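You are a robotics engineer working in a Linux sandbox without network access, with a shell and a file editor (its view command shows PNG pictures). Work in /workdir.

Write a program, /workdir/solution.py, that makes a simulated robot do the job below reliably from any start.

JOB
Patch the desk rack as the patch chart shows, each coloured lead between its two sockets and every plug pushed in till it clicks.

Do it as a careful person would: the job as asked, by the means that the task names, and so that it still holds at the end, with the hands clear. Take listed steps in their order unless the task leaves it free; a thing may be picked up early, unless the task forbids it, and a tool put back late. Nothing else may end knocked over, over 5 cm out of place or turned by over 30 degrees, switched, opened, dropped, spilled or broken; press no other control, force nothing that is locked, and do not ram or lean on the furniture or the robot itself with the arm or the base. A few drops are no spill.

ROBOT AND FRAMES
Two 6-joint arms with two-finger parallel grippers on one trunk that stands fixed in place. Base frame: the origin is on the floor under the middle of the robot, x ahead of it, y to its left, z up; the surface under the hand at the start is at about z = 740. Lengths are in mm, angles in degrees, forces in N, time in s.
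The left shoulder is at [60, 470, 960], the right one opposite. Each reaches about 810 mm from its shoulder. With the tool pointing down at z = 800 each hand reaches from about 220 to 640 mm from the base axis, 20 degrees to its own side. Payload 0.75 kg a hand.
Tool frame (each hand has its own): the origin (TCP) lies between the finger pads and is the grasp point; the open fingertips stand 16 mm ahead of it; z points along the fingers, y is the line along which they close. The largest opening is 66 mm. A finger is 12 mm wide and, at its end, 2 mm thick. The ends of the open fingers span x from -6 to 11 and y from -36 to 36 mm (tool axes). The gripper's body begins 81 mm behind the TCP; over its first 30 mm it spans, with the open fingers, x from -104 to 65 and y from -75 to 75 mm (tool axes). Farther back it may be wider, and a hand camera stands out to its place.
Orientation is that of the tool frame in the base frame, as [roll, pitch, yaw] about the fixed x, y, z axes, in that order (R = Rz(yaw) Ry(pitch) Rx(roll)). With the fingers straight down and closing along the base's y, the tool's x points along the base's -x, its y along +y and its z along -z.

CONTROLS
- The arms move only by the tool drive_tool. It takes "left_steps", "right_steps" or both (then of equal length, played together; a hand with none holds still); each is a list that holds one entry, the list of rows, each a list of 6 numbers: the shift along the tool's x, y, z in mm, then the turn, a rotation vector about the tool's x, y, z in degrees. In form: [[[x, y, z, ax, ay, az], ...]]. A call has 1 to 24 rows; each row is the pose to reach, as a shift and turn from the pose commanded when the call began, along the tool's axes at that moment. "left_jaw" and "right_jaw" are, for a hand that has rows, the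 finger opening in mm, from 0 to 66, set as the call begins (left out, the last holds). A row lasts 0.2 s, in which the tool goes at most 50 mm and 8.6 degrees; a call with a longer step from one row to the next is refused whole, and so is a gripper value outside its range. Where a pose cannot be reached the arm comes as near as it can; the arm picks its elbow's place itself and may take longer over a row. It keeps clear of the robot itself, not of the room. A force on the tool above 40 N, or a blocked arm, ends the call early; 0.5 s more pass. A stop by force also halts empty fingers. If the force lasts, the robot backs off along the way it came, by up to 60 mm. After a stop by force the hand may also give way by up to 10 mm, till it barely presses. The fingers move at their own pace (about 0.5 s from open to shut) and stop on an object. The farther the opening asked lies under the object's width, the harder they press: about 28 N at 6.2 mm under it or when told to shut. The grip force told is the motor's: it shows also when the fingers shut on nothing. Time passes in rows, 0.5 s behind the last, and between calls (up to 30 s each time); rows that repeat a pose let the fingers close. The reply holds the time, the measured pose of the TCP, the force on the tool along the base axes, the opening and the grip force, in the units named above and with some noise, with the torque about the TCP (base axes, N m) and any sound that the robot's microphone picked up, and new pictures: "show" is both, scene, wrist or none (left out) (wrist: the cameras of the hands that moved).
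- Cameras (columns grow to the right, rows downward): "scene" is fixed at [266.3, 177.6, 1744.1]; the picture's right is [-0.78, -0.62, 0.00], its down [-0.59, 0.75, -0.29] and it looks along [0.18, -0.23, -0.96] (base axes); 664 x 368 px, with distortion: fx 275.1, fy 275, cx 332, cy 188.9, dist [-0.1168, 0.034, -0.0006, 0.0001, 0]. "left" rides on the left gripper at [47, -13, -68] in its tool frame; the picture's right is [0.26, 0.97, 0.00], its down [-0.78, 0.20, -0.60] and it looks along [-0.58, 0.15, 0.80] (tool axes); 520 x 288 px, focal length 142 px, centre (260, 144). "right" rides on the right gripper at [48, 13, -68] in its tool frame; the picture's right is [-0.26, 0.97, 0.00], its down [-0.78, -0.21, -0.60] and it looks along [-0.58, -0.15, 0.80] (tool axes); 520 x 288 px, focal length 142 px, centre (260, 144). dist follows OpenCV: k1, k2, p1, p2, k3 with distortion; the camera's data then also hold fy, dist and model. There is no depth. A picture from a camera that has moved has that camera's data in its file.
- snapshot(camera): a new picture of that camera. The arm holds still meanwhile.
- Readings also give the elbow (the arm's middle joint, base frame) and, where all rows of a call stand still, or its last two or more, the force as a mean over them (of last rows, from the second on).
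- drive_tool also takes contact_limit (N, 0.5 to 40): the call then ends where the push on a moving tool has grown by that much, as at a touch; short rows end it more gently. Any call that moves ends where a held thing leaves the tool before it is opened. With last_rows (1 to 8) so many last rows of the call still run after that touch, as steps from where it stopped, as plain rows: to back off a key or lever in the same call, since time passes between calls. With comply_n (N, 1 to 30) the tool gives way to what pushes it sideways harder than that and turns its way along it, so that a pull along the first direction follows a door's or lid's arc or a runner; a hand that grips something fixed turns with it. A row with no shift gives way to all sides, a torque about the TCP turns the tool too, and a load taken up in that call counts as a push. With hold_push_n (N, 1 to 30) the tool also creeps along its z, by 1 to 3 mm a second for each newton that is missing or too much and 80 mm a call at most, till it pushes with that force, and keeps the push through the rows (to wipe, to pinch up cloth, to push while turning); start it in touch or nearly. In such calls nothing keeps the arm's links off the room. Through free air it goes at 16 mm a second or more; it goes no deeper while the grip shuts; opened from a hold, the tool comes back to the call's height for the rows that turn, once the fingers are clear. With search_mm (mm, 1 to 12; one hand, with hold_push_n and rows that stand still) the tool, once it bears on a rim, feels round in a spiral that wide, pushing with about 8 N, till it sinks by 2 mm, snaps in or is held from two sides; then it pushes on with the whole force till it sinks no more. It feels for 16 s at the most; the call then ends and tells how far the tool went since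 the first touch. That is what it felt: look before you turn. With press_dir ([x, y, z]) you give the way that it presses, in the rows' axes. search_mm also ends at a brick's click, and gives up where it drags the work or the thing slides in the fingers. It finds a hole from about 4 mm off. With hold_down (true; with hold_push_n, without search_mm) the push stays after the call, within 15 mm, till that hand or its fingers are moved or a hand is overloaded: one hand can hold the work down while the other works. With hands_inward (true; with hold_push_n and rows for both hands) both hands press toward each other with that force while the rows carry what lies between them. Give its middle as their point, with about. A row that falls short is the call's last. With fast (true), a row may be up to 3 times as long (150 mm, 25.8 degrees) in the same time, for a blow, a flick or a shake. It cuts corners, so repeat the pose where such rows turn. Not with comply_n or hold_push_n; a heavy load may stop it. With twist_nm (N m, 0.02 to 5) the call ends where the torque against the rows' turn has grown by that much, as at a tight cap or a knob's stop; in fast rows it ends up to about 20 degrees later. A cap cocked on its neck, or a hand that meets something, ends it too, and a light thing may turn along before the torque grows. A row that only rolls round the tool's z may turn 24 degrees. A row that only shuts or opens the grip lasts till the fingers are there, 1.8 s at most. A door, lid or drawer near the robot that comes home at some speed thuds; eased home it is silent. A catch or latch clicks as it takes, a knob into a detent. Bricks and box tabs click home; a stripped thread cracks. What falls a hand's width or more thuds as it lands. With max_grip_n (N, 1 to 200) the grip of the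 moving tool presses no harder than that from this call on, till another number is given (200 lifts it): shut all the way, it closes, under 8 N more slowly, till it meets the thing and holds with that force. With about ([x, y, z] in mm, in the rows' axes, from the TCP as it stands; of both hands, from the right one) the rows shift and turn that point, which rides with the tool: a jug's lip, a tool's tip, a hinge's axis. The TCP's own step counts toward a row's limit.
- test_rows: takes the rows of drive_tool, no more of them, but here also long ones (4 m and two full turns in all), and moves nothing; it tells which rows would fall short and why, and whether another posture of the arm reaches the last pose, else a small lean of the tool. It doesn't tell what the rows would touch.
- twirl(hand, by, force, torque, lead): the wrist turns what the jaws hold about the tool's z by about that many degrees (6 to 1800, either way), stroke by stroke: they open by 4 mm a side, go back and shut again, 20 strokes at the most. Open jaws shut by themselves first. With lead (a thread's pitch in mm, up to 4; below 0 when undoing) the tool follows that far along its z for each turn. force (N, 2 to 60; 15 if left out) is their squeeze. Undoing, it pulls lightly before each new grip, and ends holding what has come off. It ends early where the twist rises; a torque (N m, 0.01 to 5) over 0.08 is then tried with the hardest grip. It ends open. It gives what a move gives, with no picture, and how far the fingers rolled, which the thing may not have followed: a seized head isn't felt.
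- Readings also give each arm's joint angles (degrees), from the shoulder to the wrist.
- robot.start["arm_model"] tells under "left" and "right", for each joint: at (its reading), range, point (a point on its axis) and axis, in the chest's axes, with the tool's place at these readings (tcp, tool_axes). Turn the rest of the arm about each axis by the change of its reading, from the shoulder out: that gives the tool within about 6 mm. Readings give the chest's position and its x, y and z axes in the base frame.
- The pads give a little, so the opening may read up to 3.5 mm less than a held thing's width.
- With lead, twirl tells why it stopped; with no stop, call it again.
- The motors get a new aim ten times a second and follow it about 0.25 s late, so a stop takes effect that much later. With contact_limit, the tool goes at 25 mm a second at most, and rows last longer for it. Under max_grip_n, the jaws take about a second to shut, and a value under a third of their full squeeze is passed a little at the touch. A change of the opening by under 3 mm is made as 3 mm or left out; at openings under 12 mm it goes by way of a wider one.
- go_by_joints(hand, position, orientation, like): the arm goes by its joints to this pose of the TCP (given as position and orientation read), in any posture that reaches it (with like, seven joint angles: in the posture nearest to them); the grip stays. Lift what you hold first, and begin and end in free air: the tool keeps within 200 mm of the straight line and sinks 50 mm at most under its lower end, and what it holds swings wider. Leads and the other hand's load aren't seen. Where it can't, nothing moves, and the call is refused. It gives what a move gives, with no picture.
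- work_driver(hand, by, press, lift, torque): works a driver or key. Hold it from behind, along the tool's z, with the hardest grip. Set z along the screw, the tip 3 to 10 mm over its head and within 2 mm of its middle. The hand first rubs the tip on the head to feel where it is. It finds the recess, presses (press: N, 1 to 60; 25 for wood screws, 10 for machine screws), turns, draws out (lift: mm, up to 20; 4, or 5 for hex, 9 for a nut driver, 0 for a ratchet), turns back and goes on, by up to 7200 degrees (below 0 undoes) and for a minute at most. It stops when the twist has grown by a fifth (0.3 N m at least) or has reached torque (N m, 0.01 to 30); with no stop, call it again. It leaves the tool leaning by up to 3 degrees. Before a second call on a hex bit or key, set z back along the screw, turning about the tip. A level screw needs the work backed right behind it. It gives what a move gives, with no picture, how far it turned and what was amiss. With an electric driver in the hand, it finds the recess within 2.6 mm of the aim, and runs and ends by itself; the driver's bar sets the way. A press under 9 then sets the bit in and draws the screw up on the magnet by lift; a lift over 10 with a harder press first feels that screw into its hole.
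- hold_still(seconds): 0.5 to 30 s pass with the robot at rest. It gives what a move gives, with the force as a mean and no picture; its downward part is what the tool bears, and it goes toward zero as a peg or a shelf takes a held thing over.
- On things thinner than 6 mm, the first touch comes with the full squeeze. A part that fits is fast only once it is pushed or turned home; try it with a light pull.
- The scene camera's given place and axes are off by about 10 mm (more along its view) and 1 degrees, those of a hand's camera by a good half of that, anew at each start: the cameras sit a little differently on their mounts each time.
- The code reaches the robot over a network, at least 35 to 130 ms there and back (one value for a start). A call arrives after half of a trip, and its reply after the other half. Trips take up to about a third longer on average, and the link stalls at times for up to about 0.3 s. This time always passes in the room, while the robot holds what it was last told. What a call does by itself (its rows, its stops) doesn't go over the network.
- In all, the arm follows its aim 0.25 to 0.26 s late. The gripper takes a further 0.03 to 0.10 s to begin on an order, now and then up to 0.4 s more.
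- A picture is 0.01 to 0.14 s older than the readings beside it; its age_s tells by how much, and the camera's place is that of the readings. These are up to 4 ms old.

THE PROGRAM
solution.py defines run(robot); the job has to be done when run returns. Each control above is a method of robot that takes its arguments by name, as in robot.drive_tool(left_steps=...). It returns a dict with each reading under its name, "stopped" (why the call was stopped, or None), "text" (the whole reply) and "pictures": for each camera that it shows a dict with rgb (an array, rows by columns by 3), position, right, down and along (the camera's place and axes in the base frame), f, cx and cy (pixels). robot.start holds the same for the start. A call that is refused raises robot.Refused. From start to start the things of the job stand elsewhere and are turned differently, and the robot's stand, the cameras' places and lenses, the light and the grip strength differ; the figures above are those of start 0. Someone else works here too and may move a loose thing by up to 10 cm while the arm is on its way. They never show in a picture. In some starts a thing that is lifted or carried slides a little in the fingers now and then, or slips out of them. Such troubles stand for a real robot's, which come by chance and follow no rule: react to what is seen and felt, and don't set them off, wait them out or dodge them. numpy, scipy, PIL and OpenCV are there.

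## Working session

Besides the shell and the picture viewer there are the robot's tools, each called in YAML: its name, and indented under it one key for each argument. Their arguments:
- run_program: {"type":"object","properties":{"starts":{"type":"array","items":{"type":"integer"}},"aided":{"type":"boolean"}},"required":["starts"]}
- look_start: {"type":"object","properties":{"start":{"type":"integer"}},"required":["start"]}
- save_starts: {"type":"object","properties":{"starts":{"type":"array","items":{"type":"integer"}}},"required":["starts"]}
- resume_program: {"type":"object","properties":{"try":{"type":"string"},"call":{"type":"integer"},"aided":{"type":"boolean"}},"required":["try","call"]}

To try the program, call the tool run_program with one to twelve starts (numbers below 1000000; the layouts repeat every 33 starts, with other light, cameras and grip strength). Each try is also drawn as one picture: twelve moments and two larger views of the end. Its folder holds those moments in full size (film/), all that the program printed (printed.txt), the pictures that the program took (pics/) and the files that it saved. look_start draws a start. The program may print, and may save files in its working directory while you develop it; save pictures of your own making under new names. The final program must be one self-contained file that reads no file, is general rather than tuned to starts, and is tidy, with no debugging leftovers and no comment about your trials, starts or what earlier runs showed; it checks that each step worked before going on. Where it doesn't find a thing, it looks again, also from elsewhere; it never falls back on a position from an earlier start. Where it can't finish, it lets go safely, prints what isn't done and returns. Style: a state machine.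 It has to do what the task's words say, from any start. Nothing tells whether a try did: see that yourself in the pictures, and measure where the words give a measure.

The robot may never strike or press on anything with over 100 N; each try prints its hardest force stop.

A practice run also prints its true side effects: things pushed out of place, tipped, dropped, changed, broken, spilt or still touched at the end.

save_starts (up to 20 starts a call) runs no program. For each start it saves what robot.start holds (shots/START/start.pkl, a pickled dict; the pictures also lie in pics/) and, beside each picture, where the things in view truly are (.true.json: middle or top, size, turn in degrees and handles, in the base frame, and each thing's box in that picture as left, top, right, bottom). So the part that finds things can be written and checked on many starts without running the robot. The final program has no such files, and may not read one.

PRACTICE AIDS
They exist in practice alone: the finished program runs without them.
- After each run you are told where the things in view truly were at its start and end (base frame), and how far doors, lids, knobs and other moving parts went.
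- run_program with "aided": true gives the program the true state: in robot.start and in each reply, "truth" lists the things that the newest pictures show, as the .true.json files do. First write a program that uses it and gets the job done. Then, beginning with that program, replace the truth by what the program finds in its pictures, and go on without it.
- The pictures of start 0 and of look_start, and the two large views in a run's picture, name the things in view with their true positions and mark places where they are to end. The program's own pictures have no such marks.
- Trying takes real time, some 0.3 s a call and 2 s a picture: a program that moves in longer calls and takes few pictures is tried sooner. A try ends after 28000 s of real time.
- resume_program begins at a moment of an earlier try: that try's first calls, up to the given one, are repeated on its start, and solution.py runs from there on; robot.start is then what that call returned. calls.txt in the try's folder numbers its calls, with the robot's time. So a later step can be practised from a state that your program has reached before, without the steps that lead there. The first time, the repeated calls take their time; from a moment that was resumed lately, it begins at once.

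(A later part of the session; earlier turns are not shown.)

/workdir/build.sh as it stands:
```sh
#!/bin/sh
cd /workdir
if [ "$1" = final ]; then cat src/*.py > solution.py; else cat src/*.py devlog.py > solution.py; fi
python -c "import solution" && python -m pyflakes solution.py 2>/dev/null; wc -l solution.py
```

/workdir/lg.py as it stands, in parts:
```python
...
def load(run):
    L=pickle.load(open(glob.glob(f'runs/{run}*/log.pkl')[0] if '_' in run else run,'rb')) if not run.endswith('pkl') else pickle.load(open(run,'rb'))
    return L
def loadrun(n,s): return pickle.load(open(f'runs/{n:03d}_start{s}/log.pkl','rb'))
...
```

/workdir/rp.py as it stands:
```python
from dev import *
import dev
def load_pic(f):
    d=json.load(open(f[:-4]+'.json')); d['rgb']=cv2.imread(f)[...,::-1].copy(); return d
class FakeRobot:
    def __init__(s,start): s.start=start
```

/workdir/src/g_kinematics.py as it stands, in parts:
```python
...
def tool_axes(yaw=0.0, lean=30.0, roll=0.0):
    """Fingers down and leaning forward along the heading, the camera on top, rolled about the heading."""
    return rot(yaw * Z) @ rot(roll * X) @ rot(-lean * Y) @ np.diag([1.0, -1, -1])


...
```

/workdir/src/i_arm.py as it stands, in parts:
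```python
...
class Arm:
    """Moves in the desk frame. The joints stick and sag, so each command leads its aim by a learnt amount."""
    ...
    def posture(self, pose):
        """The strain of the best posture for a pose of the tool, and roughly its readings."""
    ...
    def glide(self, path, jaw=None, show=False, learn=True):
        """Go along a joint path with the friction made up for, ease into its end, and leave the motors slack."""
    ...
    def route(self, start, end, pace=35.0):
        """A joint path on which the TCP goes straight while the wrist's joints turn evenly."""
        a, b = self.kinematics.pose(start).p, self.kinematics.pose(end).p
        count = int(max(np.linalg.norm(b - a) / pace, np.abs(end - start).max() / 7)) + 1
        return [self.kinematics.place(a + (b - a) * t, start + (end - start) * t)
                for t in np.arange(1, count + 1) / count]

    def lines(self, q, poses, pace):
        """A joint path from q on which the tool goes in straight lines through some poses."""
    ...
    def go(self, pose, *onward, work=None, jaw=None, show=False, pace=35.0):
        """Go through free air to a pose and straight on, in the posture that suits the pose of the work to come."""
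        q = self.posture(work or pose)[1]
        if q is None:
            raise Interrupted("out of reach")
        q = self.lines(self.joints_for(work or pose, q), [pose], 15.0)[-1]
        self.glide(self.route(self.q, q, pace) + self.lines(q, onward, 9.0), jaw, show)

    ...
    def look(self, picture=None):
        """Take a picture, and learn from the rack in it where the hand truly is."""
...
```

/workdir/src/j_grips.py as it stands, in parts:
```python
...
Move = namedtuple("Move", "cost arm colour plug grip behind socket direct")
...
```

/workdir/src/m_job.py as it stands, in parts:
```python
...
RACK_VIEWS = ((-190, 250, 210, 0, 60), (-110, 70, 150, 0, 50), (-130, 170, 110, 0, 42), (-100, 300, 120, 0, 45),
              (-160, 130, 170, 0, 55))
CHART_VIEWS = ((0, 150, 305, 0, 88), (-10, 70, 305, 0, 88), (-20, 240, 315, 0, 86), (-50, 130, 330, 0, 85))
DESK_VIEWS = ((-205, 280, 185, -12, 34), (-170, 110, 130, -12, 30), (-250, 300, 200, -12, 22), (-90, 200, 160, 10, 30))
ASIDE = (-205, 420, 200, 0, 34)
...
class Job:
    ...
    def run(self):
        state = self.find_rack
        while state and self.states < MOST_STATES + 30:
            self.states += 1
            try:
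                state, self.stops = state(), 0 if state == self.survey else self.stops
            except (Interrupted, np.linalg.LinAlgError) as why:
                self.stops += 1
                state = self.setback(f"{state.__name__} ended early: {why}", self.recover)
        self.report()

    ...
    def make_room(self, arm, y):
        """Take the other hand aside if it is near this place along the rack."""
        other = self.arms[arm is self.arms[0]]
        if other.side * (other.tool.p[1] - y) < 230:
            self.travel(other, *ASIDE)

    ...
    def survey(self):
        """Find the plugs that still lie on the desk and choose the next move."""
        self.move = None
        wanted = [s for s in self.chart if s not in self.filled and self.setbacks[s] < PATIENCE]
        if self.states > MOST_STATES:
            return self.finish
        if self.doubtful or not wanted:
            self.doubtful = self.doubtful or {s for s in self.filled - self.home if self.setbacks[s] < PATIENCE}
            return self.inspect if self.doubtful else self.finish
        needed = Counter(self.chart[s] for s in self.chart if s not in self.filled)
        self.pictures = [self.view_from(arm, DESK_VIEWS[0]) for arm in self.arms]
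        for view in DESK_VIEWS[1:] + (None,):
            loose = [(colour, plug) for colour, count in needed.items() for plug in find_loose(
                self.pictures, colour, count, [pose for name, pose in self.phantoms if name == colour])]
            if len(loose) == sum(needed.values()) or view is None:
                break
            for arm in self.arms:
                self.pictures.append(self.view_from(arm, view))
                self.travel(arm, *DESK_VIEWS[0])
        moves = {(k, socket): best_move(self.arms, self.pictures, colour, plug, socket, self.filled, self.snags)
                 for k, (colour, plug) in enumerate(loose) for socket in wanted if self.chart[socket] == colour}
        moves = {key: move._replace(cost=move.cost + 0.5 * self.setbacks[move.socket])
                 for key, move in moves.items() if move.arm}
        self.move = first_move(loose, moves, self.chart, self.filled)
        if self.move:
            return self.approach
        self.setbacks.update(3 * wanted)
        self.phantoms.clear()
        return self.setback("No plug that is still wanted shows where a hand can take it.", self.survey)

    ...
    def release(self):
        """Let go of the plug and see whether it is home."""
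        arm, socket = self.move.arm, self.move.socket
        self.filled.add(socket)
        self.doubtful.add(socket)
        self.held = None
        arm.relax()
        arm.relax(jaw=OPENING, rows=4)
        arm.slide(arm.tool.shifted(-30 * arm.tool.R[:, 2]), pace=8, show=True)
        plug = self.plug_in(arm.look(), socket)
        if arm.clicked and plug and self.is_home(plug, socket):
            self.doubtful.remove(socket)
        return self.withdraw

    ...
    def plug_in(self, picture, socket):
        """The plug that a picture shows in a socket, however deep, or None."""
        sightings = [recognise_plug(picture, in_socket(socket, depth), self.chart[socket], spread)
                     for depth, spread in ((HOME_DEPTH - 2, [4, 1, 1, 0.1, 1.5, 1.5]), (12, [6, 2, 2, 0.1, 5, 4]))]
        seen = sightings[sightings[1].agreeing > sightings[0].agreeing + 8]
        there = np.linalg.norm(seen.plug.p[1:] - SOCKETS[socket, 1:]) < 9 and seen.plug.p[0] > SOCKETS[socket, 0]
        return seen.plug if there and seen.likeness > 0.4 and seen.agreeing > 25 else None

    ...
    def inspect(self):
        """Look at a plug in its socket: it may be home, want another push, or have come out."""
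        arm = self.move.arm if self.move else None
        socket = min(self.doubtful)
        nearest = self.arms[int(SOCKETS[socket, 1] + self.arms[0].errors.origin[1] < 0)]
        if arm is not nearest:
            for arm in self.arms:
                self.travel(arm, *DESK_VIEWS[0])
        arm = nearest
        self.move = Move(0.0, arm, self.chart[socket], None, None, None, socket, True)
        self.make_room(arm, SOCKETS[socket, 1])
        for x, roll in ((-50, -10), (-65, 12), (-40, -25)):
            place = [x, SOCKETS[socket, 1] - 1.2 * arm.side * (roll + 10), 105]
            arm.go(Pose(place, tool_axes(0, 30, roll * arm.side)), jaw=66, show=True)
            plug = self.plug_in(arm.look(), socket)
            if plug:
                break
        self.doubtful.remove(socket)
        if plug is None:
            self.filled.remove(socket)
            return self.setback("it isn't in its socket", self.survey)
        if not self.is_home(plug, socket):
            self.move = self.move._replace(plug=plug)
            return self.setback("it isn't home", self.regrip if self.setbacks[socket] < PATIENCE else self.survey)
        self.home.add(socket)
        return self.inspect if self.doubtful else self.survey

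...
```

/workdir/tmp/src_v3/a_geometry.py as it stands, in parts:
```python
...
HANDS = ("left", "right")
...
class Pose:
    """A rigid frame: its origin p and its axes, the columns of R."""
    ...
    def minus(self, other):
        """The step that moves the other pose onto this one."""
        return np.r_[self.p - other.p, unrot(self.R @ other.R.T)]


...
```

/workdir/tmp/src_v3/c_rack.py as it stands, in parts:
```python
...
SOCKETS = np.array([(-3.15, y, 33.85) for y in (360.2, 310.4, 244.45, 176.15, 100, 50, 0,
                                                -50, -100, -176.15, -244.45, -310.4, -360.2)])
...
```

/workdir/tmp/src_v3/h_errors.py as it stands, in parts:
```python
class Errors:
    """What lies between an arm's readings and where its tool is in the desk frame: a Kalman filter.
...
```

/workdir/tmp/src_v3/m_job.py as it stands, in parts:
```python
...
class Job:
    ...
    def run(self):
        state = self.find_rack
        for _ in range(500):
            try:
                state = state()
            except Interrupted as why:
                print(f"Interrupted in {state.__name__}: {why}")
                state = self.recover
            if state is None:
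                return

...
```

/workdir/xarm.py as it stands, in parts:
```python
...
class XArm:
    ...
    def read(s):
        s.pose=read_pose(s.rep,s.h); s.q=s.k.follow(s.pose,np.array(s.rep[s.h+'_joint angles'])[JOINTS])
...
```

```bash
cd /workdir && python - <<'E'
s=open('src/i_arm.py').read()
s=s.replace("self.glide(self.route(self.q, q, pace) + self.lines(q, onward, 9.0), jaw, show)","self.glide(self.route(self.q, q, pace) + [q] * len(onward) + self.lines(q, onward, 9.0), jaw, show)")
open('src/i_arm.py','w').write(s)
s=open('src/m_job.py').read()
s=s.replace("state, self.stops = state(), 0 if state == self.survey else self.stops","state = state()")
s=s.replace('''        self.move = None
        wanted =''','''        self.move, self.stops = None, 0
        wanted =''')
open('src/m_job.py','w').write(s)
E
./build.sh; cat > fv.py <<'E'
from rp import *
st=pickle.load(open('shots/0/start.pkl','rb'))
A=[Arm(FakeRobot(st),h) for h in HANDS]
ORG=pickle.load(open('tmp/ORG.pkl','rb'))
O=sorted({tuple(o) for o in ORG.values()})
for name,V,rel in(('rack',RACK_VIEWS,0),('chart',CHART_VIEWS,1),('desk',DESK_VIEWS+(ASIDE,),0)):
  for v in V:
    R=[]
    for o in O:
      for a in A:
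        a.errors=Errors(a.kinematics,o,15); x,y,z,yaw,lean=v
        s,q=a.posture(Pose([x,a.side*y-(0 if rel else o[1]),z],tool_axes(a.side*yaw,lean))); R.append(np.r_[s,q if q is not None else np.zeros(6)*np.nan])
    R=np.array(R); print(name,v,'strain max %.1f'%R[:,0].max(),np.nanmin(R[:,1:],0).round(),np.nanmax(R[:,1:],0).round())
print(A[0].kinematics.low,A[0].kinematics.high)
for o in O:
  out=[]
  for k in (1,2,3,4,5,6,7,9,10,11):
    a=A[int(SOCKETS[k,1]+o[1]<0)]; a.errors=Errors(a.kinematics,o,15)
    out.append(max(a.posture(Pose([x,SOCKETS[k,1]-1.2*a.side*(r+10),105],tool_axes(0,30,r*a.side)))[0] for x,r in((-50, -10), (-65, 12), (-40, -25))))
  print(o,np.round(out,1))
E
python fv.py
```

```text
1856 solution.py
rack (-190, 250, 210, 0, 60) strain max 0.2 [ 59.  -7. 138. -87.  48. -54.] [ 70.  -3. 142. -81.  55. -53.]
rack (-110, 70, 150, 0, 50) strain max 0.1 [ 60.  29.  91. -64.  48. -79.] [ 66.  32.  97. -63.  51. -72.]
rack (-130, 170, 110, 0, 42) strain max 0.1 [ 52.  19. 113. -68.  35. -73.] [ 59.  23. 120. -67.  38. -66.]
rack (-100, 300, 120, 0, 45) strain max 0.3 [ 34.   7. 130. -97.  23. -59.] [ 40.  13. 139. -96.  27. -52.]
rack (-160, 130, 170, 0, 55) strain max 0.1 [ 63.  17. 112. -76.  49. -63.] [ 70.  19. 117. -74.  54. -58.]
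chart (0, 150, 305, 0, 88) strain max 0.9 [  41.    7.   79. -126.   51.  -64.] [  60.   35.  124. -101.   62.  -37.]
chart (-10, 70, 305, 0, 88) strain max 0.6 [  50.   15.   51. -115.   55.  -79.] [ 65.  50. 112. -93.  65. -46.]
chart (-20, 240, 315, 0, 86) strain max 1.3 [  28.   -6.  103. -138.   45.  -56.] [  56.   19.  137. -105.   60.  -31.]
chart (-50, 130, 330, 0, 85) strain max 0.5 [  49.   -0.   78. -112.   53.  -71.] [ 66.  31. 126. -93.  66. -50.]
desk (-205, 280, 185, -12, 34) strain max 0.0 [  43.  -17.  136.  -40.   29. -121.] [  52.  -11.  143.  -36.   34. -110.]
desk (-170, 110, 130, -12, 30) strain max 0.0 [  56.   17.  104.  -38.   37. -111.] [  62.   21.  111.  -35.   38. -102.]
desk (-250, 300, 200, -12, 22) strain max 0.0 [  42.  -25.  135.  -19.   44. -141.] [  52.  -18.  141.  -16.   48. -130.]
desk (-90, 200, 160, 10, 30) strain max 0.0 [  43.   15.   99.  -36.   46. -106.] [ 48.  20. 108. -33.  47. -99.]
desk (-205, 420, 200, 0, 34) strain max 0.0 [  16.  -37.  145.  -21.   28. -150.] [  21.  -25.  153.  -19.   34. -144.]
[-175. -104.    2. -175. -105. -175.] [175.  70. 178. 175. 126. 175.]
(np.float64(505.0), np.float64(-110.0), np.float64(740.0)) [  2.6   1.    0.3 101.    0.2   0.7   1.3   0.9   0.9   2. ]
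(np.float64(505.0), np.float64(-60.0), np.float64(740.0)) [  1.4   1.5   0.8   0.1 101.    0.2   0.7   1.6   0.7 101.1]
(np.float64(505.0), np.float64(-10.0), np.float64(740.0)) [  0.7   1.7   1.4   0.5   0.1 101.    0.2   3.3   1.3   0.7]
(np.float64(505.0), np.float64(40.0), np.float64(740.0)) [  0.9   0.9   2.1   1.1   0.5   0.1 101.    1.    2.5   1.1]
(np.float64(505.0), np.float64(90.0), np.float64(740.0)) [2.6 0.8 1.1 3.1 1.1 0.5 0.1 0.5 1.3 2. ]
(np.float64(555.0), np.float64(-60.0), np.float64(740.0)) [  1.3   2.6   0.4 100.8   inf   0.1   0.3   1.6   0.8 100.7]
(np.float64(555.0), np.float64(-10.0), np.float64(740.0)) [  0.8   1.6   0.6   0.2 100.8   inf   0.1   2.6   1.3   0.7]
(np.float64(555.0), np.float64(40.0), np.float64(740.0)) [100.4   0.9   1.9   0.5   0.2 100.8   inf   0.5   2.2   1.1]
```

```bash
cd /workdir && python - <<'E'
s=open('src/m_job.py').read()
a=s.index('        arm = self.move.arm if self.move else None\n'); b=s.index('        self.doubtful.remove(socket)\n        if plug is None')
s=s[:a]+'''        socket = min(self.doubtful)
        views = [(arm, Pose([x, SOCKETS[socket, 1] + arm.side * aside, 105], tool_axes(0, 30, -arm.side * roll)), cost)
                 for arm in self.arms
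                 for x, aside, roll, cost in ((-50, 0, 10, 0), (-40, 20, 25, 1), (-65, -20, -10, 1.5), (-60, 40, 35, 2))]
        for arm, pose, _ in sorted(views, key=lambda view: view[0].posture(view[1])[0] + view[2])[:3]:
            self.move = Move(0.0, arm, self.chart[socket], None, None, None, socket, True)
            self.make_room(arm, pose.p[1])
            arm.go(pose, jaw=66, show=True)
            plug = self.plug_in(arm.look(), socket)
            if plug:
                break
'''+s[b:]
open('src/m_job.py','w').write(s)
E
./build.sh; cat > sm.py <<'E'
import sys,glob,re
for d in sorted(glob.glob('runs/%03d_*'%int(sys.argv[1])),key=lambda d:int(d.split('start')[1])):
    try: T=open(d+'/dev.txt').read().split('\n')
    except Exception: print(d,'no dev'); continue
    st=[l.split() for l in T if re.match(r'[0-9.]+ [A-Z]',l)]
    n=lambda k:sum(s[1]==k for s in st)
    print(d.split('_')[1],'t',st[-1][0],' '.join(f'{k[:5].lower()}:{n(k)}' for k in('APPROACH','GRASP','DRAG','LAY_DOWN','BACK_OUT','PUSH','REGRIP','RECOVER','CLEAR_VIEW') if n(k)),'snaps',sum('snap' in l for l in T),[l for l in T if l.startswith('cpu')])
    t=0
    for l in T:
        if re.match(r'[0-9.]+ [A-Z]',l): t=l.split()[0]
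        if 'FAIL' in l or ('    !' in l and 'snap' not in l): print('    ',t,l.strip()[:150])
E
```

```text
1852 solution.py
```

run_program:
  starts: [0,1,7,9,11,17,19,32]
  aided: true

```text
start 0: the program ran to its end; ended at 946 s after 413 calls; force stops 0; side effects: none; picture: runs/011_start0/film.png
truly, at the start (base frame, mm): red patch lead middle [356.0, 104.0, 744.0]; red patch plug middle [482.0, 100.0, 747.0], turned -104.0 degrees; red patch plug middle [469.0, 49.0, 747.0], turned -104.0 degrees; yellow patch lead middle [345.0, 232.0, 744.0]; yellow patch plug middle [469.0, 208.0, 747.0], turned -113.0 degrees; yellow patch plug middle [449.0, 160.0, 747.0], turned -113.0 degrees; blue patch lead middle [362.0, -219.0, 744.0]; blue patch plug middle [488.0, -202.0, 747.0], turned -94.0 degrees; blue patch plug middle [484.0, -254.0, 747.0], turned -94.0 degrees; white patch lead middle [343.0, -17.0, 744.0]; white patch plug middle [463.0, -57.0, 747.0], turned -120.0 degrees; white patch plug middle [437.0, -102.0, 747.0], turned -120.0 degrees; green patch lead middle [356.0, -354.0, 744.0]; green patch plug middle [481.0, -331.0, 747.0], turned -91.0 degrees; green patch plug middle [479.0, -383.0, 747.0], turned -91.0 degrees
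truly, at the end (base frame, mm): red patch lead middle [441.0, 256.0, 766.0]; red patch plug middle [537.0, 250.0, 775.0], turned -88.0 degrees; red patch plug middle [536.0, 185.0, 773.0], turned -92.0 degrees; yellow patch lead middle [424.0, 81.0, 759.0]; yellow patch plug middle [537.0, 41.0, 774.0], turned -91.0 degrees; yellow patch plug middle [536.0, 116.0, 774.0], turned -89.0 degrees; blue patch lead middle [426.0, -126.0, 762.0]; blue patch plug middle [537.0, -11.0, 774.0], turned -88.0 degrees; blue patch plug middle [537.0, -235.0, 774.0], turned -91.0 degrees; white patch lead middle [429.0, -179.0, 765.0]; white patch plug middle [537.0, -61.0, 774.0], turned -89.0 degrees; white patch plug middle [537.0, -304.0, 774.0], turned -91.0 degrees; green patch lead middle [433.0, -240.0, 765.0]; green patch plug middle [537.0, -111.0, 774.0], turned -88.0 degrees; green patch plug middle [537.0, -369.0, 774.0], turned -92.0 degrees
white plug for socket 11: it isn't home
yellow plug for socket 4: the fingers don't get down round it
yellow plug for socket 4: the fingers don't get down round it
yellow plug for socket 5: the fingers don't get down round it
yellow plug for socket 5: the fingers don't get down round it
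yellow plug for socket 5: the fingers don't get down round it
yellow plug for socket 5: the fingers don't get down round it
yellow plug for socket 5: the fingers don't get down round it
yellow plug for socket 5: the fingers don't get down round it
yellow plug for socket 5: the fingers don't get down round it
yellow plug for socket 4: it isn't in its socket
All leads are patched.

start 1: the program ran to its end; ended at 843 s after 342 calls; force stops 0; side effects: none; picture: runs/011_start1/film.png
truly, at the start (base frame, mm): red patch lead middle [296.0, 206.0, 745.0]; red patch plug middle [419.0, 211.0, 747.0], turned -98.0 degrees; red patch plug middle [417.0, 164.0, 747.0], turned -99.0 degrees; yellow patch lead middle [335.0, 286.0, 745.0]; yellow patch plug middle [457.0, 319.0, 747.0], turned -86.0 degrees; yellow patch plug middle [461.0, 269.0, 747.0], turned -87.0 degrees; blue patch lead middle [345.0, -96.0, 744.0]; blue patch plug middle [459.0, -41.0, 747.0], turned -77.0 degrees; blue patch plug middle [471.0, -92.0, 747.0], turned -76.0 degrees; white patch lead middle [360.0, 78.0, 744.0]; white patch plug middle [481.0, 115.0, 747.0], turned -85.0 degrees; white patch plug middle [485.0, 63.0, 747.0], turned -85.0 degrees; green patch lead middle [350.0, -302.0, 744.0]; green patch plug middle [452.0, -227.0, 747.0], turned -65.0 degrees; green patch plug middle [474.0, -274.0, 747.0], turned -65.0 degrees
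truly, at the end (base frame, mm): red patch lead middle [447.0, 317.0, 767.0]; red patch plug middle [536.0, 349.0, 774.0], turned -88.0 degrees; red patch plug middle [536.0, 285.0, 773.0], turned -92.0 degrees; yellow patch lead middle [429.0, 217.0, 770.0]; yellow patch plug middle [537.0, 217.0, 775.0], turned -93.0 degrees; yellow patch plug middle [537.0, 141.0, 774.0], turned -92.0 degrees; blue patch lead middle [425.0, -21.0, 765.0]; blue patch plug middle [537.0, 89.0, 773.0], turned -87.0 degrees; blue patch plug middle [537.0, -135.0, 774.0], turned -92.0 degrees; white patch lead middle [400.0, 27.0, 751.0]; white patch plug middle [537.0, 40.0, 773.0], turned -91.0 degrees; white patch plug middle [507.0, -15.0, 747.0], turned -96.0 degrees; green patch lead middle [432.0, -140.0, 764.0]; green patch plug middle [537.0, -11.0, 773.0], turned -88.0 degrees; green patch plug middle [537.0, -269.0, 774.0], turned -92.0 degrees
yellow plug for socket 4: the fingers don't get down round it
blue plug for socket 6: it isn't home
white plug for socket 11: it isn't where it was
No plug that is still wanted shows where a hand can take it.
No plug that is still wanted shows where a hand can take it.
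Not done or not confirmed: white plug in socket 11

start 7: the program ran to its end; ended at 2172 s after 677 calls; force stops 8, the hardest at 54 N; side effects: none; picture: runs/011_start7/film.png
truly, at the start (base frame, mm): red patch lead middle [292.0, 173.0, 744.0]; red patch plug middle [418.0, 182.0, 747.0], turned -98.0 degrees; red patch plug middle [411.0, 130.0, 747.0], turned -98.0 degrees; yellow patch lead middle [281.0, 357.0, 743.0]; yellow patch plug middle [406.0, 340.0, 747.0], turned -109.0 degrees; yellow patch plug middle [389.0, 291.0, 747.0], turned -109.0 degrees; blue patch lead middle [329.0, -130.0, 744.0]; blue patch plug middle [455.0, -115.0, 747.0], turned -95.0 degrees; blue patch plug middle [450.0, -167.0, 747.0], turned -95.0 degrees; white patch lead middle [320.0, 20.0, 744.0]; white patch plug middle [445.0, 42.0, 747.0], turned -92.0 degrees; white patch plug middle [443.0, -10.0, 747.0], turned -92.0 degrees; green patch lead middle [366.0, -252.0, 744.0]; green patch plug middle [493.0, -247.0, 747.0], turned -99.0 degrees; green patch plug middle [484.0, -298.0, 747.0], turned -99.0 degrees
truly, at the end (base frame, mm): red patch lead middle [445.0, 322.0, 771.0]; red patch plug middle [537.0, 349.0, 774.0], turned -89.0 degrees; red patch plug middle [536.0, 285.0, 773.0], turned -92.0 degrees; yellow patch lead middle [443.0, 224.0, 770.0]; yellow patch plug middle [537.0, 141.0, 774.0], turned -92.0 degrees; yellow patch plug middle [537.0, 216.0, 774.0], turned -90.0 degrees; blue patch lead middle [405.0, -95.0, 752.0]; blue patch plug middle [513.0, -3.0, 747.0], turned -65.0 degrees; blue patch plug middle [537.0, -136.0, 773.0], turned -90.0 degrees; white patch lead middle [434.0, -99.0, 773.0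]; white patch plug middle [536.0, 39.0, 774.0], turned -89.0 degrees; white patch plug middle [537.0, -204.0, 773.0], turned -91.0 degrees; green patch lead middle [395.0, -96.0, 770.0]; green patch plug middle [457.0, -232.0, 747.0], turned 42.0 degrees; green patch plug middle [537.0, -11.0, 774.0], turned -89.0 degrees
red plug for socket 2: lift ended early: stopped in row 9 (left hand): the held thing left the tool; the commanded pose is now the measured one
blue plug for socket 10: the fingers don't get down round it
blue plug for socket 6: there is no room for the hand
green plug for socket 12: it isn't where it was
blue plug for socket 6: there is no room for the hand
green plug for socket 12: carry ended early: stopped in row 9 (right hand): the force on the tool passed its limit at 40 N (the readings are from after the stop); the commanded pose is now the measured one
green plug for socket 12: lay_down ended early: stopped in row 4 (right hand): the force on the tool passed its limit at 54 N (the readings are from after the stop); the commanded pose is now the measured one
green plug for socket 12: lay_down ended early: stopped in row 3 (right hand): the force on the tool passed its limit at 48 N (the readings are from after the stop); the commanded pose is now the measured one
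green plug for socket 12: lay_down ended early: stopped in row 3 (right hand): the force on the tool passed its limit at 51 N (the readings are from after the stop); the commanded pose is now the measured one
green plug for socket 12: withdraw ended early: stopped in row 5 (right hand): the force on the tool passed its limit at 40 N (the readings are from after the stop); the commanded pose is now the measured one
blue plug for socket 6: approach ended early: stopped in row 23 (right hand): the force on the tool passed its limit at 40 N (the readings are from after the stop); the commanded pose is now the measured one
survey ended early: out of reach
survey ended early: out of reach
blue plug for socket 6: there is no room for the hand
blue plug for socket 6: approach ended early: stopped in row 23 (right hand): the force on the tool passed its limit at 40 N (the readings are from after the stop); the commanded pose is now the measured one
blue plug for socket 6: approach ended early: stopped in row 22 (right hand): the force on the tool passed its limit at 40 N (the readings are from after the stop); the commanded pose is now the measured one
survey ended early: out of reach
survey ended early: out of reach
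No plug that is still wanted shows where a hand can take it.
white plug for socket 11: it isn't home
Not done or not confirmed: blue plug in socket 6, green plug in socket 12

start 9: the program ran to its end; ended at 1390 s after 604 calls; force stops 1, the hardest at 40 N; side effects: none; picture: runs/011_start9/film.png
truly, at the start (base frame, mm): red patch lead middle [295.0, 104.0, 744.0]; red patch plug middle [400.0, 167.0, 747.0], turned -71.0 degrees; red patch plug middle [423.0, 122.0, 747.0], turned -71.0 degrees; yellow patch lead middle [297.0, 256.0, 744.0]; yellow patch plug middle [390.0, 341.0, 747.0], turned -59.0 degrees; yellow patch plug middle [416.0, 296.0, 747.0], turned -59.0 degrees; blue patch lead middle [275.0, -91.0, 744.0]; blue patch plug middle [392.0, -38.0, 747.0], turned -78.0 degrees; blue patch plug middle [398.0, -91.0, 747.0], turned -75.0 degrees; white patch lead middle [291.0, 43.0, 746.0]; white patch plug middle [412.0, 79.0, 747.0], turned -86.0 degrees; white patch plug middle [418.0, 20.0, 747.0], turned -88.0 degrees; green patch lead middle [296.0, -229.0, 748.0]; green patch plug middle [421.0, -205.0, 747.0], turned 107.0 degrees; green patch plug middle [400.0, -246.0, 748.0], turned 72.0 degrees
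truly, at the end (base frame, mm): red patch lead middle [366.0, 302.0, 766.0]; red patch plug middle [487.0, 350.0, 774.0], turned -90.0 degrees; red patch plug middle [487.0, 284.0, 774.0], turned -91.0 degrees; yellow patch lead middle [385.0, 204.0, 779.0]; yellow patch plug middle [486.0, 216.0, 774.0], turned -90.0 degrees; yellow patch plug middle [485.0, 140.0, 773.0], turned -91.0 degrees; blue patch lead middle [370.0, -41.0, 773.0]; blue patch plug middle [476.0, 87.0, 774.0], turned -84.0 degrees; blue patch plug middle [487.0, -135.0, 774.0], turned -91.0 degrees; white patch lead middle [410.0, -49.0, 782.0]; white patch plug middle [487.0, 41.0, 773.0], turned -91.0 degrees; white patch plug middle [486.0, -203.0, 774.0], turned -92.0 degrees; green patch lead middle [385.0, -136.0, 771.0]; green patch plug middle [487.0, -11.0, 774.0], turned 91.0 degrees; green patch plug middle [487.0, -269.0, 774.0], turned 88.0 degrees
yellow plug for socket 5: lift ended early: stopped in row 11 (left hand): the held thing left the tool; the commanded pose is now the measured one
red plug for socket 3: the fingers don't get down round it
red plug for socket 2: the fingers don't get down round it
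red plug for socket 2: the fingers don't get down round it
red plug for socket 2: the fingers don't get down round it
red plug for socket 2: the fingers don't get down round it
red plug for socket 2: the fingers don't get down round it
blue plug for socket 6: it doesn't go in
blue plug for socket 6: it doesn't go in
blue plug for socket 6: push ended early: stopped in row 3 (right hand): the force on the tool passed its limit at 40 N (the readings are from after the stop); the commanded pose is now the measured one
blue plug for socket 6: it isn't home
blue plug for socket 6: it isn't home
blue plug for socket 6: it isn't home
blue plug for socket 6: it isn't home
blue plug for socket 6: it isn't home
green plug for socket 12: lift ended early: stopped in row 8 (right hand): the held thing left the tool; the commanded pose is now the measured one
red plug for socket 2: the fingers don't get down round it
green plug for socket 8: it isn't home
white plug for socket 7: it isn't home
Not done or not confirmed: blue plug in socket 6

start 11: the program ran to its end; ended at 825 s after 337 calls; force stops 2, the hardest at 40 N; side effects: none; picture: runs/011_start11/film.png
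truly, at the start (base frame, mm): red patch lead middle [328.0, 109.0, 744.0]; red patch plug middle [454.0, 113.0, 747.0], turned -100.0 degrees; red patch plug middle [445.0, 61.0, 747.0], turned -100.0 degrees; yellow patch lead middle [363.0, 359.0, 744.0]; yellow patch plug middle [487.0, 337.0, 747.0], turned -112.0 degrees; yellow patch plug middle [468.0, 288.0, 747.0], turned -112.0 degrees; blue patch lead middle [350.0, -260.0, 750.0]; blue patch plug middle [321.0, -131.0, 747.0], turned -1.0 degrees; blue patch plug middle [442.0, -151.0, 748.0], turned -30.0 degrees; white patch lead middle [333.0, -8.0, 744.0]; white patch plug middle [459.0, -5.0, 747.0], turned -100.0 degrees; white patch plug middle [450.0, -56.0, 747.0], turned -100.0 degrees; green patch lead middle [342.0, -246.0, 744.0]; green patch plug middle [471.0, -229.0, 747.0], turned -94.0 degrees; green patch plug middle [459.0, -281.0, 747.0], turned -92.0 degrees
truly, at the end (base frame, mm): red patch lead middle [444.0, 312.0, 765.0]; red patch plug middle [537.0, 300.0, 774.0], turned -90.0 degrees; red patch plug middle [537.0, 235.0, 774.0], turned -91.0 degrees; yellow patch lead middle [430.0, 104.0, 781.0]; yellow patch plug middle [536.0, 165.0, 774.0], turned -88.0 degrees; yellow patch plug middle [537.0, 90.0, 774.0], turned -91.0 degrees; blue patch lead middle [396.0, -112.0, 773.0]; blue patch plug middle [537.0, -185.0, 774.0], turned -91.0 degrees; blue patch plug middle [439.0, 19.0, 747.0], turned 152.0 degrees; white patch lead middle [442.0, -108.0, 775.0]; white patch plug middle [537.0, -10.0, 773.0], turned -89.0 degrees; white patch plug middle [536.0, -253.0, 774.0], turned -92.0 degrees; green patch lead middle [433.0, -190.0, 765.0]; green patch plug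 middle [537.0, -61.0, 774.0], turned -88.0 degrees; green patch plug middle [537.0, -319.0, 774.0], turned -92.0 degrees
The left hand's camera doesn't make out the rack.
blue plug for socket 6: carry ended early: stopped in row 24 (right hand): the force on the tool passed its limit at 40 N (the readings are from after the stop); the commanded pose is now the measured one
blue plug for socket 6: lay_down ended early: stopped in row 10 (right hand): the arm was blocked; the commanded pose is now the measured one
blue plug for socket 6: withdraw ended early: stopped in row 4 (right hand): the held thing left the tool; the commanded pose is now the measured one
blue plug for socket 6: it isn't where it was
blue plug for socket 6: enter ended early: stopped in row 4 (right hand): the force on the tool passed its limit at 40 N (the readings are from after the stop); the commanded pose is now the measured one
blue plug for socket 6: lay_down ended early: stopped in row 10 (right hand): the arm was blocked; the commanded pose is now the measured one
blue plug for socket 6: lay_down ended early: stopped in row 8 (right hand): the arm was blocked; the commanded pose is now the measured one
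white plug for socket 7: it isn't home
Not done or not confirmed: blue plug in socket 6

start 17: the program ran to its end; ended at 823 s after 345 calls; force stops 0; side effects: none; picture: runs/011_start17/film.png
truly, at the start (base frame, mm): red patch lead middle [292.0, 71.0, 744.0]; red patch plug middle [418.0, 64.0, 747.0], turned -105.0 degrees; red patch plug middle [405.0, 14.0, 747.0], turned -105.0 degrees; yellow patch lead middle [248.0, 195.0, 744.0]; yellow patch plug middle [369.0, 231.0, 747.0], turned -85.0 degrees; yellow patch plug middle [374.0, 179.0, 747.0], turned -85.0 degrees; blue patch lead middle [292.0, -156.0, 744.0]; blue patch plug middle [420.0, -201.0, 747.0], turned -119.0 degrees; blue patch plug middle [371.0, -246.0, 747.0], turned -123.0 degrees; white patch lead middle [310.0, -178.0, 750.0]; white patch plug middle [356.0, -62.0, 747.0], turned -36.0 degrees; white patch plug middle [428.0, -108.0, 748.0], turned -50.0 degrees; green patch lead middle [311.0, -327.0, 744.0]; green patch plug middle [437.0, -321.0, 747.0], turned -99.0 degrees; green patch plug middle [429.0, -372.0, 747.0], turned -99.0 degrees
truly, at the end (base frame, mm): red patch lead middle [388.0, 242.0, 763.0]; red patch plug middle [487.0, 250.0, 774.0], turned 89.0 degrees; red patch plug middle [487.0, 185.0, 773.0], turned -91.0 degrees; yellow patch lead middle [364.0, 78.0, 761.0]; yellow patch plug middle [487.0, 116.0, 774.0], turned -90.0 degrees; yellow patch plug middle [487.0, 40.0, 774.0], turned -90.0 degrees; blue patch lead middle [376.0, -127.0, 762.0]; blue patch plug middle [487.0, -11.0, 774.0], turned -88.0 degrees; blue patch plug middle [487.0, -235.0, 774.0], turned -92.0 degrees; white patch lead middle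 [378.0, -178.0, 767.0]; white patch plug middle [487.0, -61.0, 774.0], turned -89.0 degrees; white patch plug middle [487.0, -303.0, 774.0], turned -92.0 degrees; green patch lead middle [383.0, -239.0, 767.0]; green patch plug middle [487.0, -111.0, 774.0], turned -89.0 degrees; green patch plug middle [487.0, -369.0, 774.0], turned -92.0 degrees
yellow plug for socket 5: the fingers don't get down round it
yellow plug for socket 5: the fingers don't get down round it
All leads are patched.

start 19: the program ran to its end; ended at 1370 s after 597 calls; force stops 1, the hardest at 40 N; side effects: none; picture: runs/011_start19/film.png
truly, at the start (base frame, mm): red patch lead middle [368.0, 255.0, 744.0]; red patch plug middle [488.0, 213.0, 747.0], turned -121.0 degrees; red patch plug middle [461.0, 169.0, 747.0], turned -121.0 degrees; yellow patch lead middle [267.0, 344.0, 743.0]; yellow patch plug middle [392.0, 319.0, 747.0], turned -113.0 degrees; yellow patch plug middle [370.0, 273.0, 747.0], turned -112.0 degrees; blue patch lead middle [328.0, -130.0, 748.0]; blue patch plug middle [454.0, -103.0, 747.0], turned 108.0 degrees; blue patch plug middle [432.0, -143.0, 748.0], turned 72.0 degrees; white patch lead middle [353.0, -45.0, 746.0]; white patch plug middle [445.0, 36.0, 747.0], turned -65.0 degrees; white patch plug middle [484.0, -19.0, 747.0], turned -68.0 degrees; green patch lead middle [301.0, -198.0, 744.0]; green patch plug middle [424.0, -172.0, 747.0], turned -90.0 degrees; green patch plug middle [424.0, -224.0, 747.0], turned -90.0 degrees
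truly, at the end (base frame, mm): red patch lead middle [502.0, 262.0, 771.0]; red patch plug middle [536.0, 349.0, 774.0], turned -88.0 degrees; red patch plug middle [537.0, 283.0, 773.0], turned -87.0 degrees; yellow patch lead middle [411.0, 177.0, 764.0]; yellow patch plug middle [532.0, 216.0, 774.0], turned -90.0 degrees; yellow patch plug middle [537.0, 140.0, 774.0], turned -90.0 degrees; blue patch lead middle [448.0, -15.0, 765.0]; blue patch plug middle [537.0, 89.0, 774.0], turned 92.0 degrees; blue patch plug middle [537.0, -135.0, 773.0], turned 87.0 degrees; white patch lead middle [429.0, -79.0, 765.0]; white patch plug middle [537.0, 39.0, 773.0], turned -88.0 degrees; white patch plug middle [537.0, -203.0, 774.0], turned -92.0 degrees; green patch lead middle [391.0, -283.0, 750.0]; green patch plug middle [537.0, -270.0, 774.0], turned -90.0 degrees; green patch plug middle [480.0, -358.0, 747.0], turned -111.0 degrees
yellow plug for socket 4: the fingers don't get down round it
yellow plug for socket 4: carry ended early: stopped in row 15 (left hand): the force on the tool passed its limit at 40 N (the readings are from after the stop); the commanded pose is now the measured one
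yellow plug for socket 4: it isn't home
yellow plug for socket 4: push ended early: stopped in row 3 (left hand): the held thing left the tool; the commanded pose is now the measured one
yellow plug for socket 5: push ended early: stopped in row 3 (left hand): the held thing left the tool; the commanded pose is now the measured one
green plug for socket 8: approach ended early: out of reach
green plug for socket 8: withdraw ended early: out of reach
green plug for socket 8: withdraw ended early: out of reach
green plug for socket 8: approach ended early: out of reach
green plug for socket 8: the fingers don't get down round it
green plug for socket 8: the fingers don't get down round it
green plug for socket 8: the fingers don't get down round it
green plug for socket 8: it doesn't go in
yellow plug for socket 4: it isn't home
yellow plug for socket 4: it isn't home
yellow plug for socket 4: it isn't home
yellow plug for socket 4: it isn't home
yellow plug for socket 4: it isn't home
green plug for socket 12: it isn't in its socket
Not done or not confirmed: yellow plug in socket 4, green plug in socket 8

start 32: the program ran to its end; ended at 849 s after 346 calls; force stops 3, the hardest at 43 N; side effects: none; picture: runs/011_start32/film.png
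truly, at the start (base frame, mm): red patch lead middle [342.0, 243.0, 744.0]; red patch plug middle [470.0, 217.0, 747.0], turned -111.0 degrees; red patch plug middle [444.0, 177.0, 747.0], turned -110.0 degrees; yellow patch lead middle [302.0, 251.0, 748.0]; yellow patch plug middle [416.0, 307.0, 747.0], turned -76.0 degrees; yellow patch plug middle [427.0, 259.0, 749.0], turned -73.0 degrees; blue patch lead middle [328.0, -180.0, 747.0]; blue patch plug middle [429.0, -104.0, 747.0], turned -65.0 degrees; blue patch plug middle [453.0, -152.0, 747.0], turned -67.0 degrees; white patch lead middle [377.0, 111.0, 744.0]; white patch plug middle [493.0, 61.0, 747.0], turned -125.0 degrees; white patch plug middle [463.0, 19.0, 747.0], turned -125.0 degrees; green patch lead middle [343.0, -245.0, 744.0]; green patch plug middle [465.0, -211.0, 747.0], turned -86.0 degrees; green patch plug middle [468.0, -263.0, 747.0], turned -86.0 degrees
truly, at the end (base frame, mm): red patch lead middle [444.0, 362.0, 766.0]; red patch plug middle [536.0, 350.0, 774.0], turned -90.0 degrees; red patch plug middle [537.0, 285.0, 774.0], turned -92.0 degrees; yellow patch lead middle [444.0, 133.0, 770.0]; yellow patch plug middle [537.0, 215.0, 773.0], turned -88.0 degrees; yellow patch plug middle [537.0, 140.0, 774.0], turned -90.0 degrees; blue patch lead middle [405.0, -90.0, 761.0]; blue patch plug middle [500.0, 9.0, 747.0], turned -40.0 degrees; blue patch plug middle [536.0, -136.0, 774.0], turned -91.0 degrees; white patch lead middle [432.0, -69.0, 783.0]; white patch plug middle [535.0, 40.0, 773.0], turned -90.0 degrees; white patch plug middle [536.0, -204.0, 774.0], turned -91.0 degrees; green patch lead middle [455.0, -117.0, 786.0]; green patch plug middle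 [536.0, -11.0, 774.0], turned -87.0 degrees; green patch plug middle [535.0, -269.0, 774.0], turned -92.0 degrees
blue plug for socket 6: enter ended early: stopped in row 10 (right hand): the force on the tool passed its limit at 40 N (the readings are from after the stop); the commanded pose is now the measured one
blue plug for socket 6: it doesn't go in
blue plug for socket 6: lay_down ended early: stopped in row 8 (left hand): the held thing left the tool; the commanded pose is now the measured one
blue plug for socket 6: there is no room for the hand
survey ended early: out of reach
blue plug for socket 6: carry ended early: stopped in row 17 (right hand): the force on the tool passed its limit at 43 N (the readings are from after the stop); the commanded pose is now the measured one
blue plug for socket 6: lay_down ended early: stopped in row 8 (right hand): the arm was blocked; the commanded pose is now the measured one
blue plug for socket 6: lay_down ended early: stopped in row 8 (right hand): the force on the tool passed its limit at 40 N (the readings are from after the stop); the commanded pose is now the measured one
blue plug for socket 6: lay_down ended early: stopped in row 9 (right hand): the arm was blocked; the commanded pose is now the measured one
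Not done or not confirmed: blue plug in socket 6
```

```bash
cd /workdir; python sm.py 11 | grep "^start"; cat > tl.py <<'E'
import sys,re
n,s,t0,t1=int(sys.argv[1]),sys.argv[2],float(sys.argv[3]),float(sys.argv[4]); pat=sys.argv[5] if len(sys.argv)>5 else '.'; t=0
for l in open('runs/%03d_start%s/dev.txt'%(n,s)):
    if re.match(r'[0-9.]+ [A-Z]',l): t=float(l.split()[0])
    if t0<=t<=t1 and re.search(pat,l): print(re.sub(r'\s+',' ',l).replace('[ ','[').replace(' ]',']').replace('the commanded pose is now the measured one','').replace('(the readings are from after the stop)','')[:190])
E
python tl.py 11 7 0 900 'GRASP|FAIL|LAY|DRAG|loose|BACK|REGR'
```

```text
start0 t 940.7 appro:20 grasp:20 push:12 regri:1 snaps 11 ['cpu 98.032924525']
start1 t 837.5 appro:19 grasp:13 drag:2 back_:1 push:10 regri:1 snaps 9 ['cpu 108.217405227']
start7 t 2166.0 appro:52 grasp:13 lay_d:4 back_:2 push:9 regri:1 recov:13 snaps 8 ['cpu 511.040962451']
start9 t 1384.2 appro:24 grasp:21 lay_d:2 back_:8 push:16 regri:6 recov:3 snaps 9 ['cpu 157.92122151']
start11 t 818.4 appro:12 grasp:12 lay_d:5 push:10 regri:1 recov:6 clear:1 snaps 9 ['cpu 78.53913502600001']
start17 t 816.4 appro:14 grasp:14 drag:2 back_:3 push:10 snaps 10 ['cpu 96.979674628']
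start19 t 1364.2 appro:20 grasp:18 drag:1 lay_d:2 back_:13 push:16 regri:5 recov:7 snaps 9 ['cpu 134.814087944']
start32 t 843.2 appro:14 grasp:13 lay_d:6 back_:3 push:9 recov:7 snaps 9 ['cpu 89.500370089']
 loose [15, 16] r(-105,83,-8) r(-98,136,-9) y(-111,288,-18) y(-129,238,-21) b(-61,-157,-4) b(-65,-209,-5) w(-71,-53,-0) w(-69,-2,-1) g(-32,-345,-10) g(-23,-293,-9) 
74.7 GRASP left white->6 cost 0.01 behind 42 direct True at [-70.95 0.69] yaw -2 
97.0 BACK_OUT tip [4.57 -0.15 -1.68] F [-5.5 6.1 -0.7] roll 0 
 loose [28, 29] r(-97,138,-7) r(-106,84,-8) y(-111,287,-20) y(-128,238,-21) b(-61,-159,-5) b(-65,-208,-3) g(-32,-344,-9) g(-23,-293,-9) w(-31,-94,-21) 
144.8 GRASP right white->10 cost 0.01 behind 42 direct True at [-31.95 -94.51] yaw -20 
172.5 BACK_OUT tip [-0.94 1.28 -7.1] F [-11.6 -2.8 1.3] roll 0 
 loose [41, 42] r(-98,136,-8) r(-105,85,-8) y(-111,287,-20) y(-128,237,-21) b(-60,-158,-5) b(-64,-213,-5) g(-32,-344,-9) g(-23,-292,-9) 
217.7 GRASP left yellow->3 cost 0.71 behind 42 direct True at [-133.42 236.57] yaw -19 
 loose [51, 52] r(-105,86,-7) r(-98,138,-8) y(-86,335,43) b(-61,-158,-5) b(-65,-211,-4) g(-23,-293,-10) g(-32,-343,-8) 
276.0 GRASP left red->2 cost 0.09 behind 42 direct True at [-104.88 86.38] yaw -8 
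 loose [61, 62] r(-188,201,147) y(-62,354,44) b(-61,-157,-4) b(-64,-210,-4) g(-31,-343,-7) g(-23,-293,-9) 
330.4 GRASP left red->1 cost 1.61 behind 57 direct True at [-90.34 139.34] yaw -34 
 FAIL lift ended early: stopped in row 9 (left hand): the held thing left the tool;  
 loose [66, 67] r(-98,121,-50) y(-62,354,46) b(-61,-159,-7) b(-65,-212,-6) g(-23,-293,-9) g(-31,-344,-9) 
360.4 GRASP left yellow->4 cost 0.04 behind 42 direct True at [-64.43 354.63] yaw 46 
 loose [76, 77] r(-6,195,-5) b(-61,-157,-4) b(-65,-211,-4) g(-23,-293,-10) g(-31,-344,-8) 
411.7 GRASP left red->1 cost 3.06 behind 66 direct True at [-6.16 195.87] yaw -4 
 loose [86, 87] b(-61,-160,-7) b(-65,-211,-4) g(-23,-294,-10) g(-31,-345,-10) 
464.8 GRASP right green->7 cost 0.19 behind 42 direct True at [-32.85 -344.45] yaw -10 
 loose [96, 97] b(-61,-159,-7) b(-64,-215,-8) g(-26,-281,-32) 
519.3 GRASP right blue->9 cost 1.28 behind 57 direct True at [-66.08 -212.97] yaw -11 
 FAIL the fingers don't get down round it 
 loose [101, 102] b(-61,-160,-7) b(-65,-211,-10) g(-26,-281,-33) 
542.3 GRASP right blue->9 cost 2.16 behind 42 direct True at [-65.27 -211.54] yaw -10 
 loose [111, 112] b(-4,-142,-11) g(-33,-281,-36) 
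597.0 GRASP right blue->5 cost 3.86 behind 66 direct True at [-3.39 -141.35] yaw -10 
609.3 LAY_DOWN 
 loose [117, 118] b(-5,-30,21) g(-51,-276,-44) 
 loose [120, 121] b(-4,-24,25) g(-50,-275,-42) 
 loose [123, 124] b(24,-3,30) g(-51,-275,-42) 
 loose [126, 127] b(24,-6,29) g(-51,-275,-42) 
 loose [129, 130] b(24,-4,29) g(-113,-150,31) 
 loose [132, 133, 134, 135, 136, 137] b(-6,-25,25) g(-22,-295,-43) 
 loose [139, 140, 141, 142] b(51,-230,2) g(-44,-289,-41) 
 loose [144, 145, 146, 147, 148, 149] b(51,-233,0) g(-17,-287,-34) 
 loose [151, 152, 153, 154] b(51,-232,1) g(49,-85,-5) 
 loose [156, 157, 158, 159] b(52,-234,-2) g(-123,-202,129) 
 loose [161, 162, 163, 164, 165, 166, 167, 168] b(-112,-72,-157) g(-134,-188,129) 
```

View /workdir/runs/011_start7/film.png

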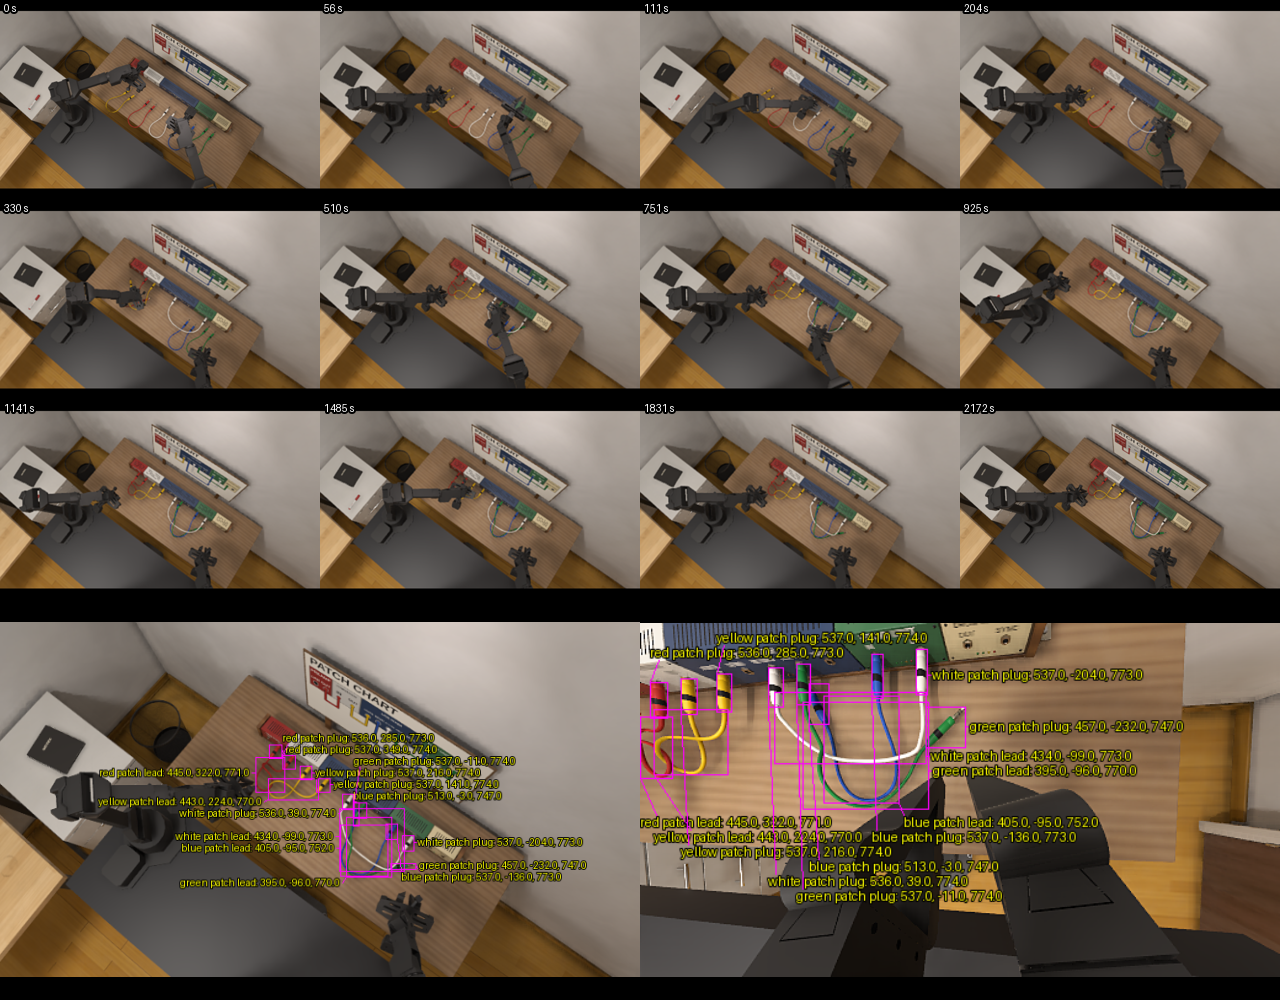

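```bash
cd /workdir && cat > ek.py <<'E'
from lg import *
def jumps(n,s,thr=4):
    L=loadrun(n,s); last={}; out=[]
    for e in L:
        if e['kind']=='take' and e['tool']: last[e['h']]=e
        if e['kind']=='look' and e['h'] in last and e['state']!='calibrate':
            d=Pose(*e['tool']).minus(Pose(*last[e['h']]['tool']))
            out.append((e['n'],e['h'][0],e['state'],e['rep']['time'],np.linalg.norm(d[:3]),np.linalg.norm(d[3:]),e['sees'],np.abs(e['ekf'][6:12]).max()))
    return out
if __name__=='__main__':
  for d in sorted(glob.glob('runs/%03d_*'%int(sys.argv[1]))):
    s=int(d.split('start')[1]); J=jumps(int(sys.argv[1]),s); a=np.array([j[4] for j in J if j[6]])
    print(s,len(J),np.percentile(a,[50,90,99]),'blind enter',[j[0] for j in J if j[2]=='enter' and not j[6]][:12],'|',' '.join('%d%s:%s@%.0f:%.0f/%.1f'%j[:6] for j in J if j[4]>4.5)[:420])
E
python ek.py 11
```

```text
0 186 [0.3  1.28 3.09] blind enter [92] | 
1 152 [0.32 1.96 3.08] blind enter [111, 112, 114] | 
11 130 [0.37 1.22 2.33] blind enter [] | 65l:approach@328:5/0.9
17 143 [0.32 1.15 3.23] blind enter [] | 
19 238 [0.3  0.98 3.13] blind enter [130, 131, 132, 133, 134, 135, 136, 137, 138, 139, 140, 141] | 
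32 141 [0.35 1.84 4.46] blind enter [] | 143l:inspect@812:5/0.8
7 348 [0.52 1.91 4.28] blind enter [] | 190l:survey@1074:6/1.5
9 236 [0.43 2.13 5.08] blind enter [186, 211, 217, 220] | 178r:grasp@978:5/0.7 212r:enter@1164:5/1.0 223r:release@1235:7/1.1
```

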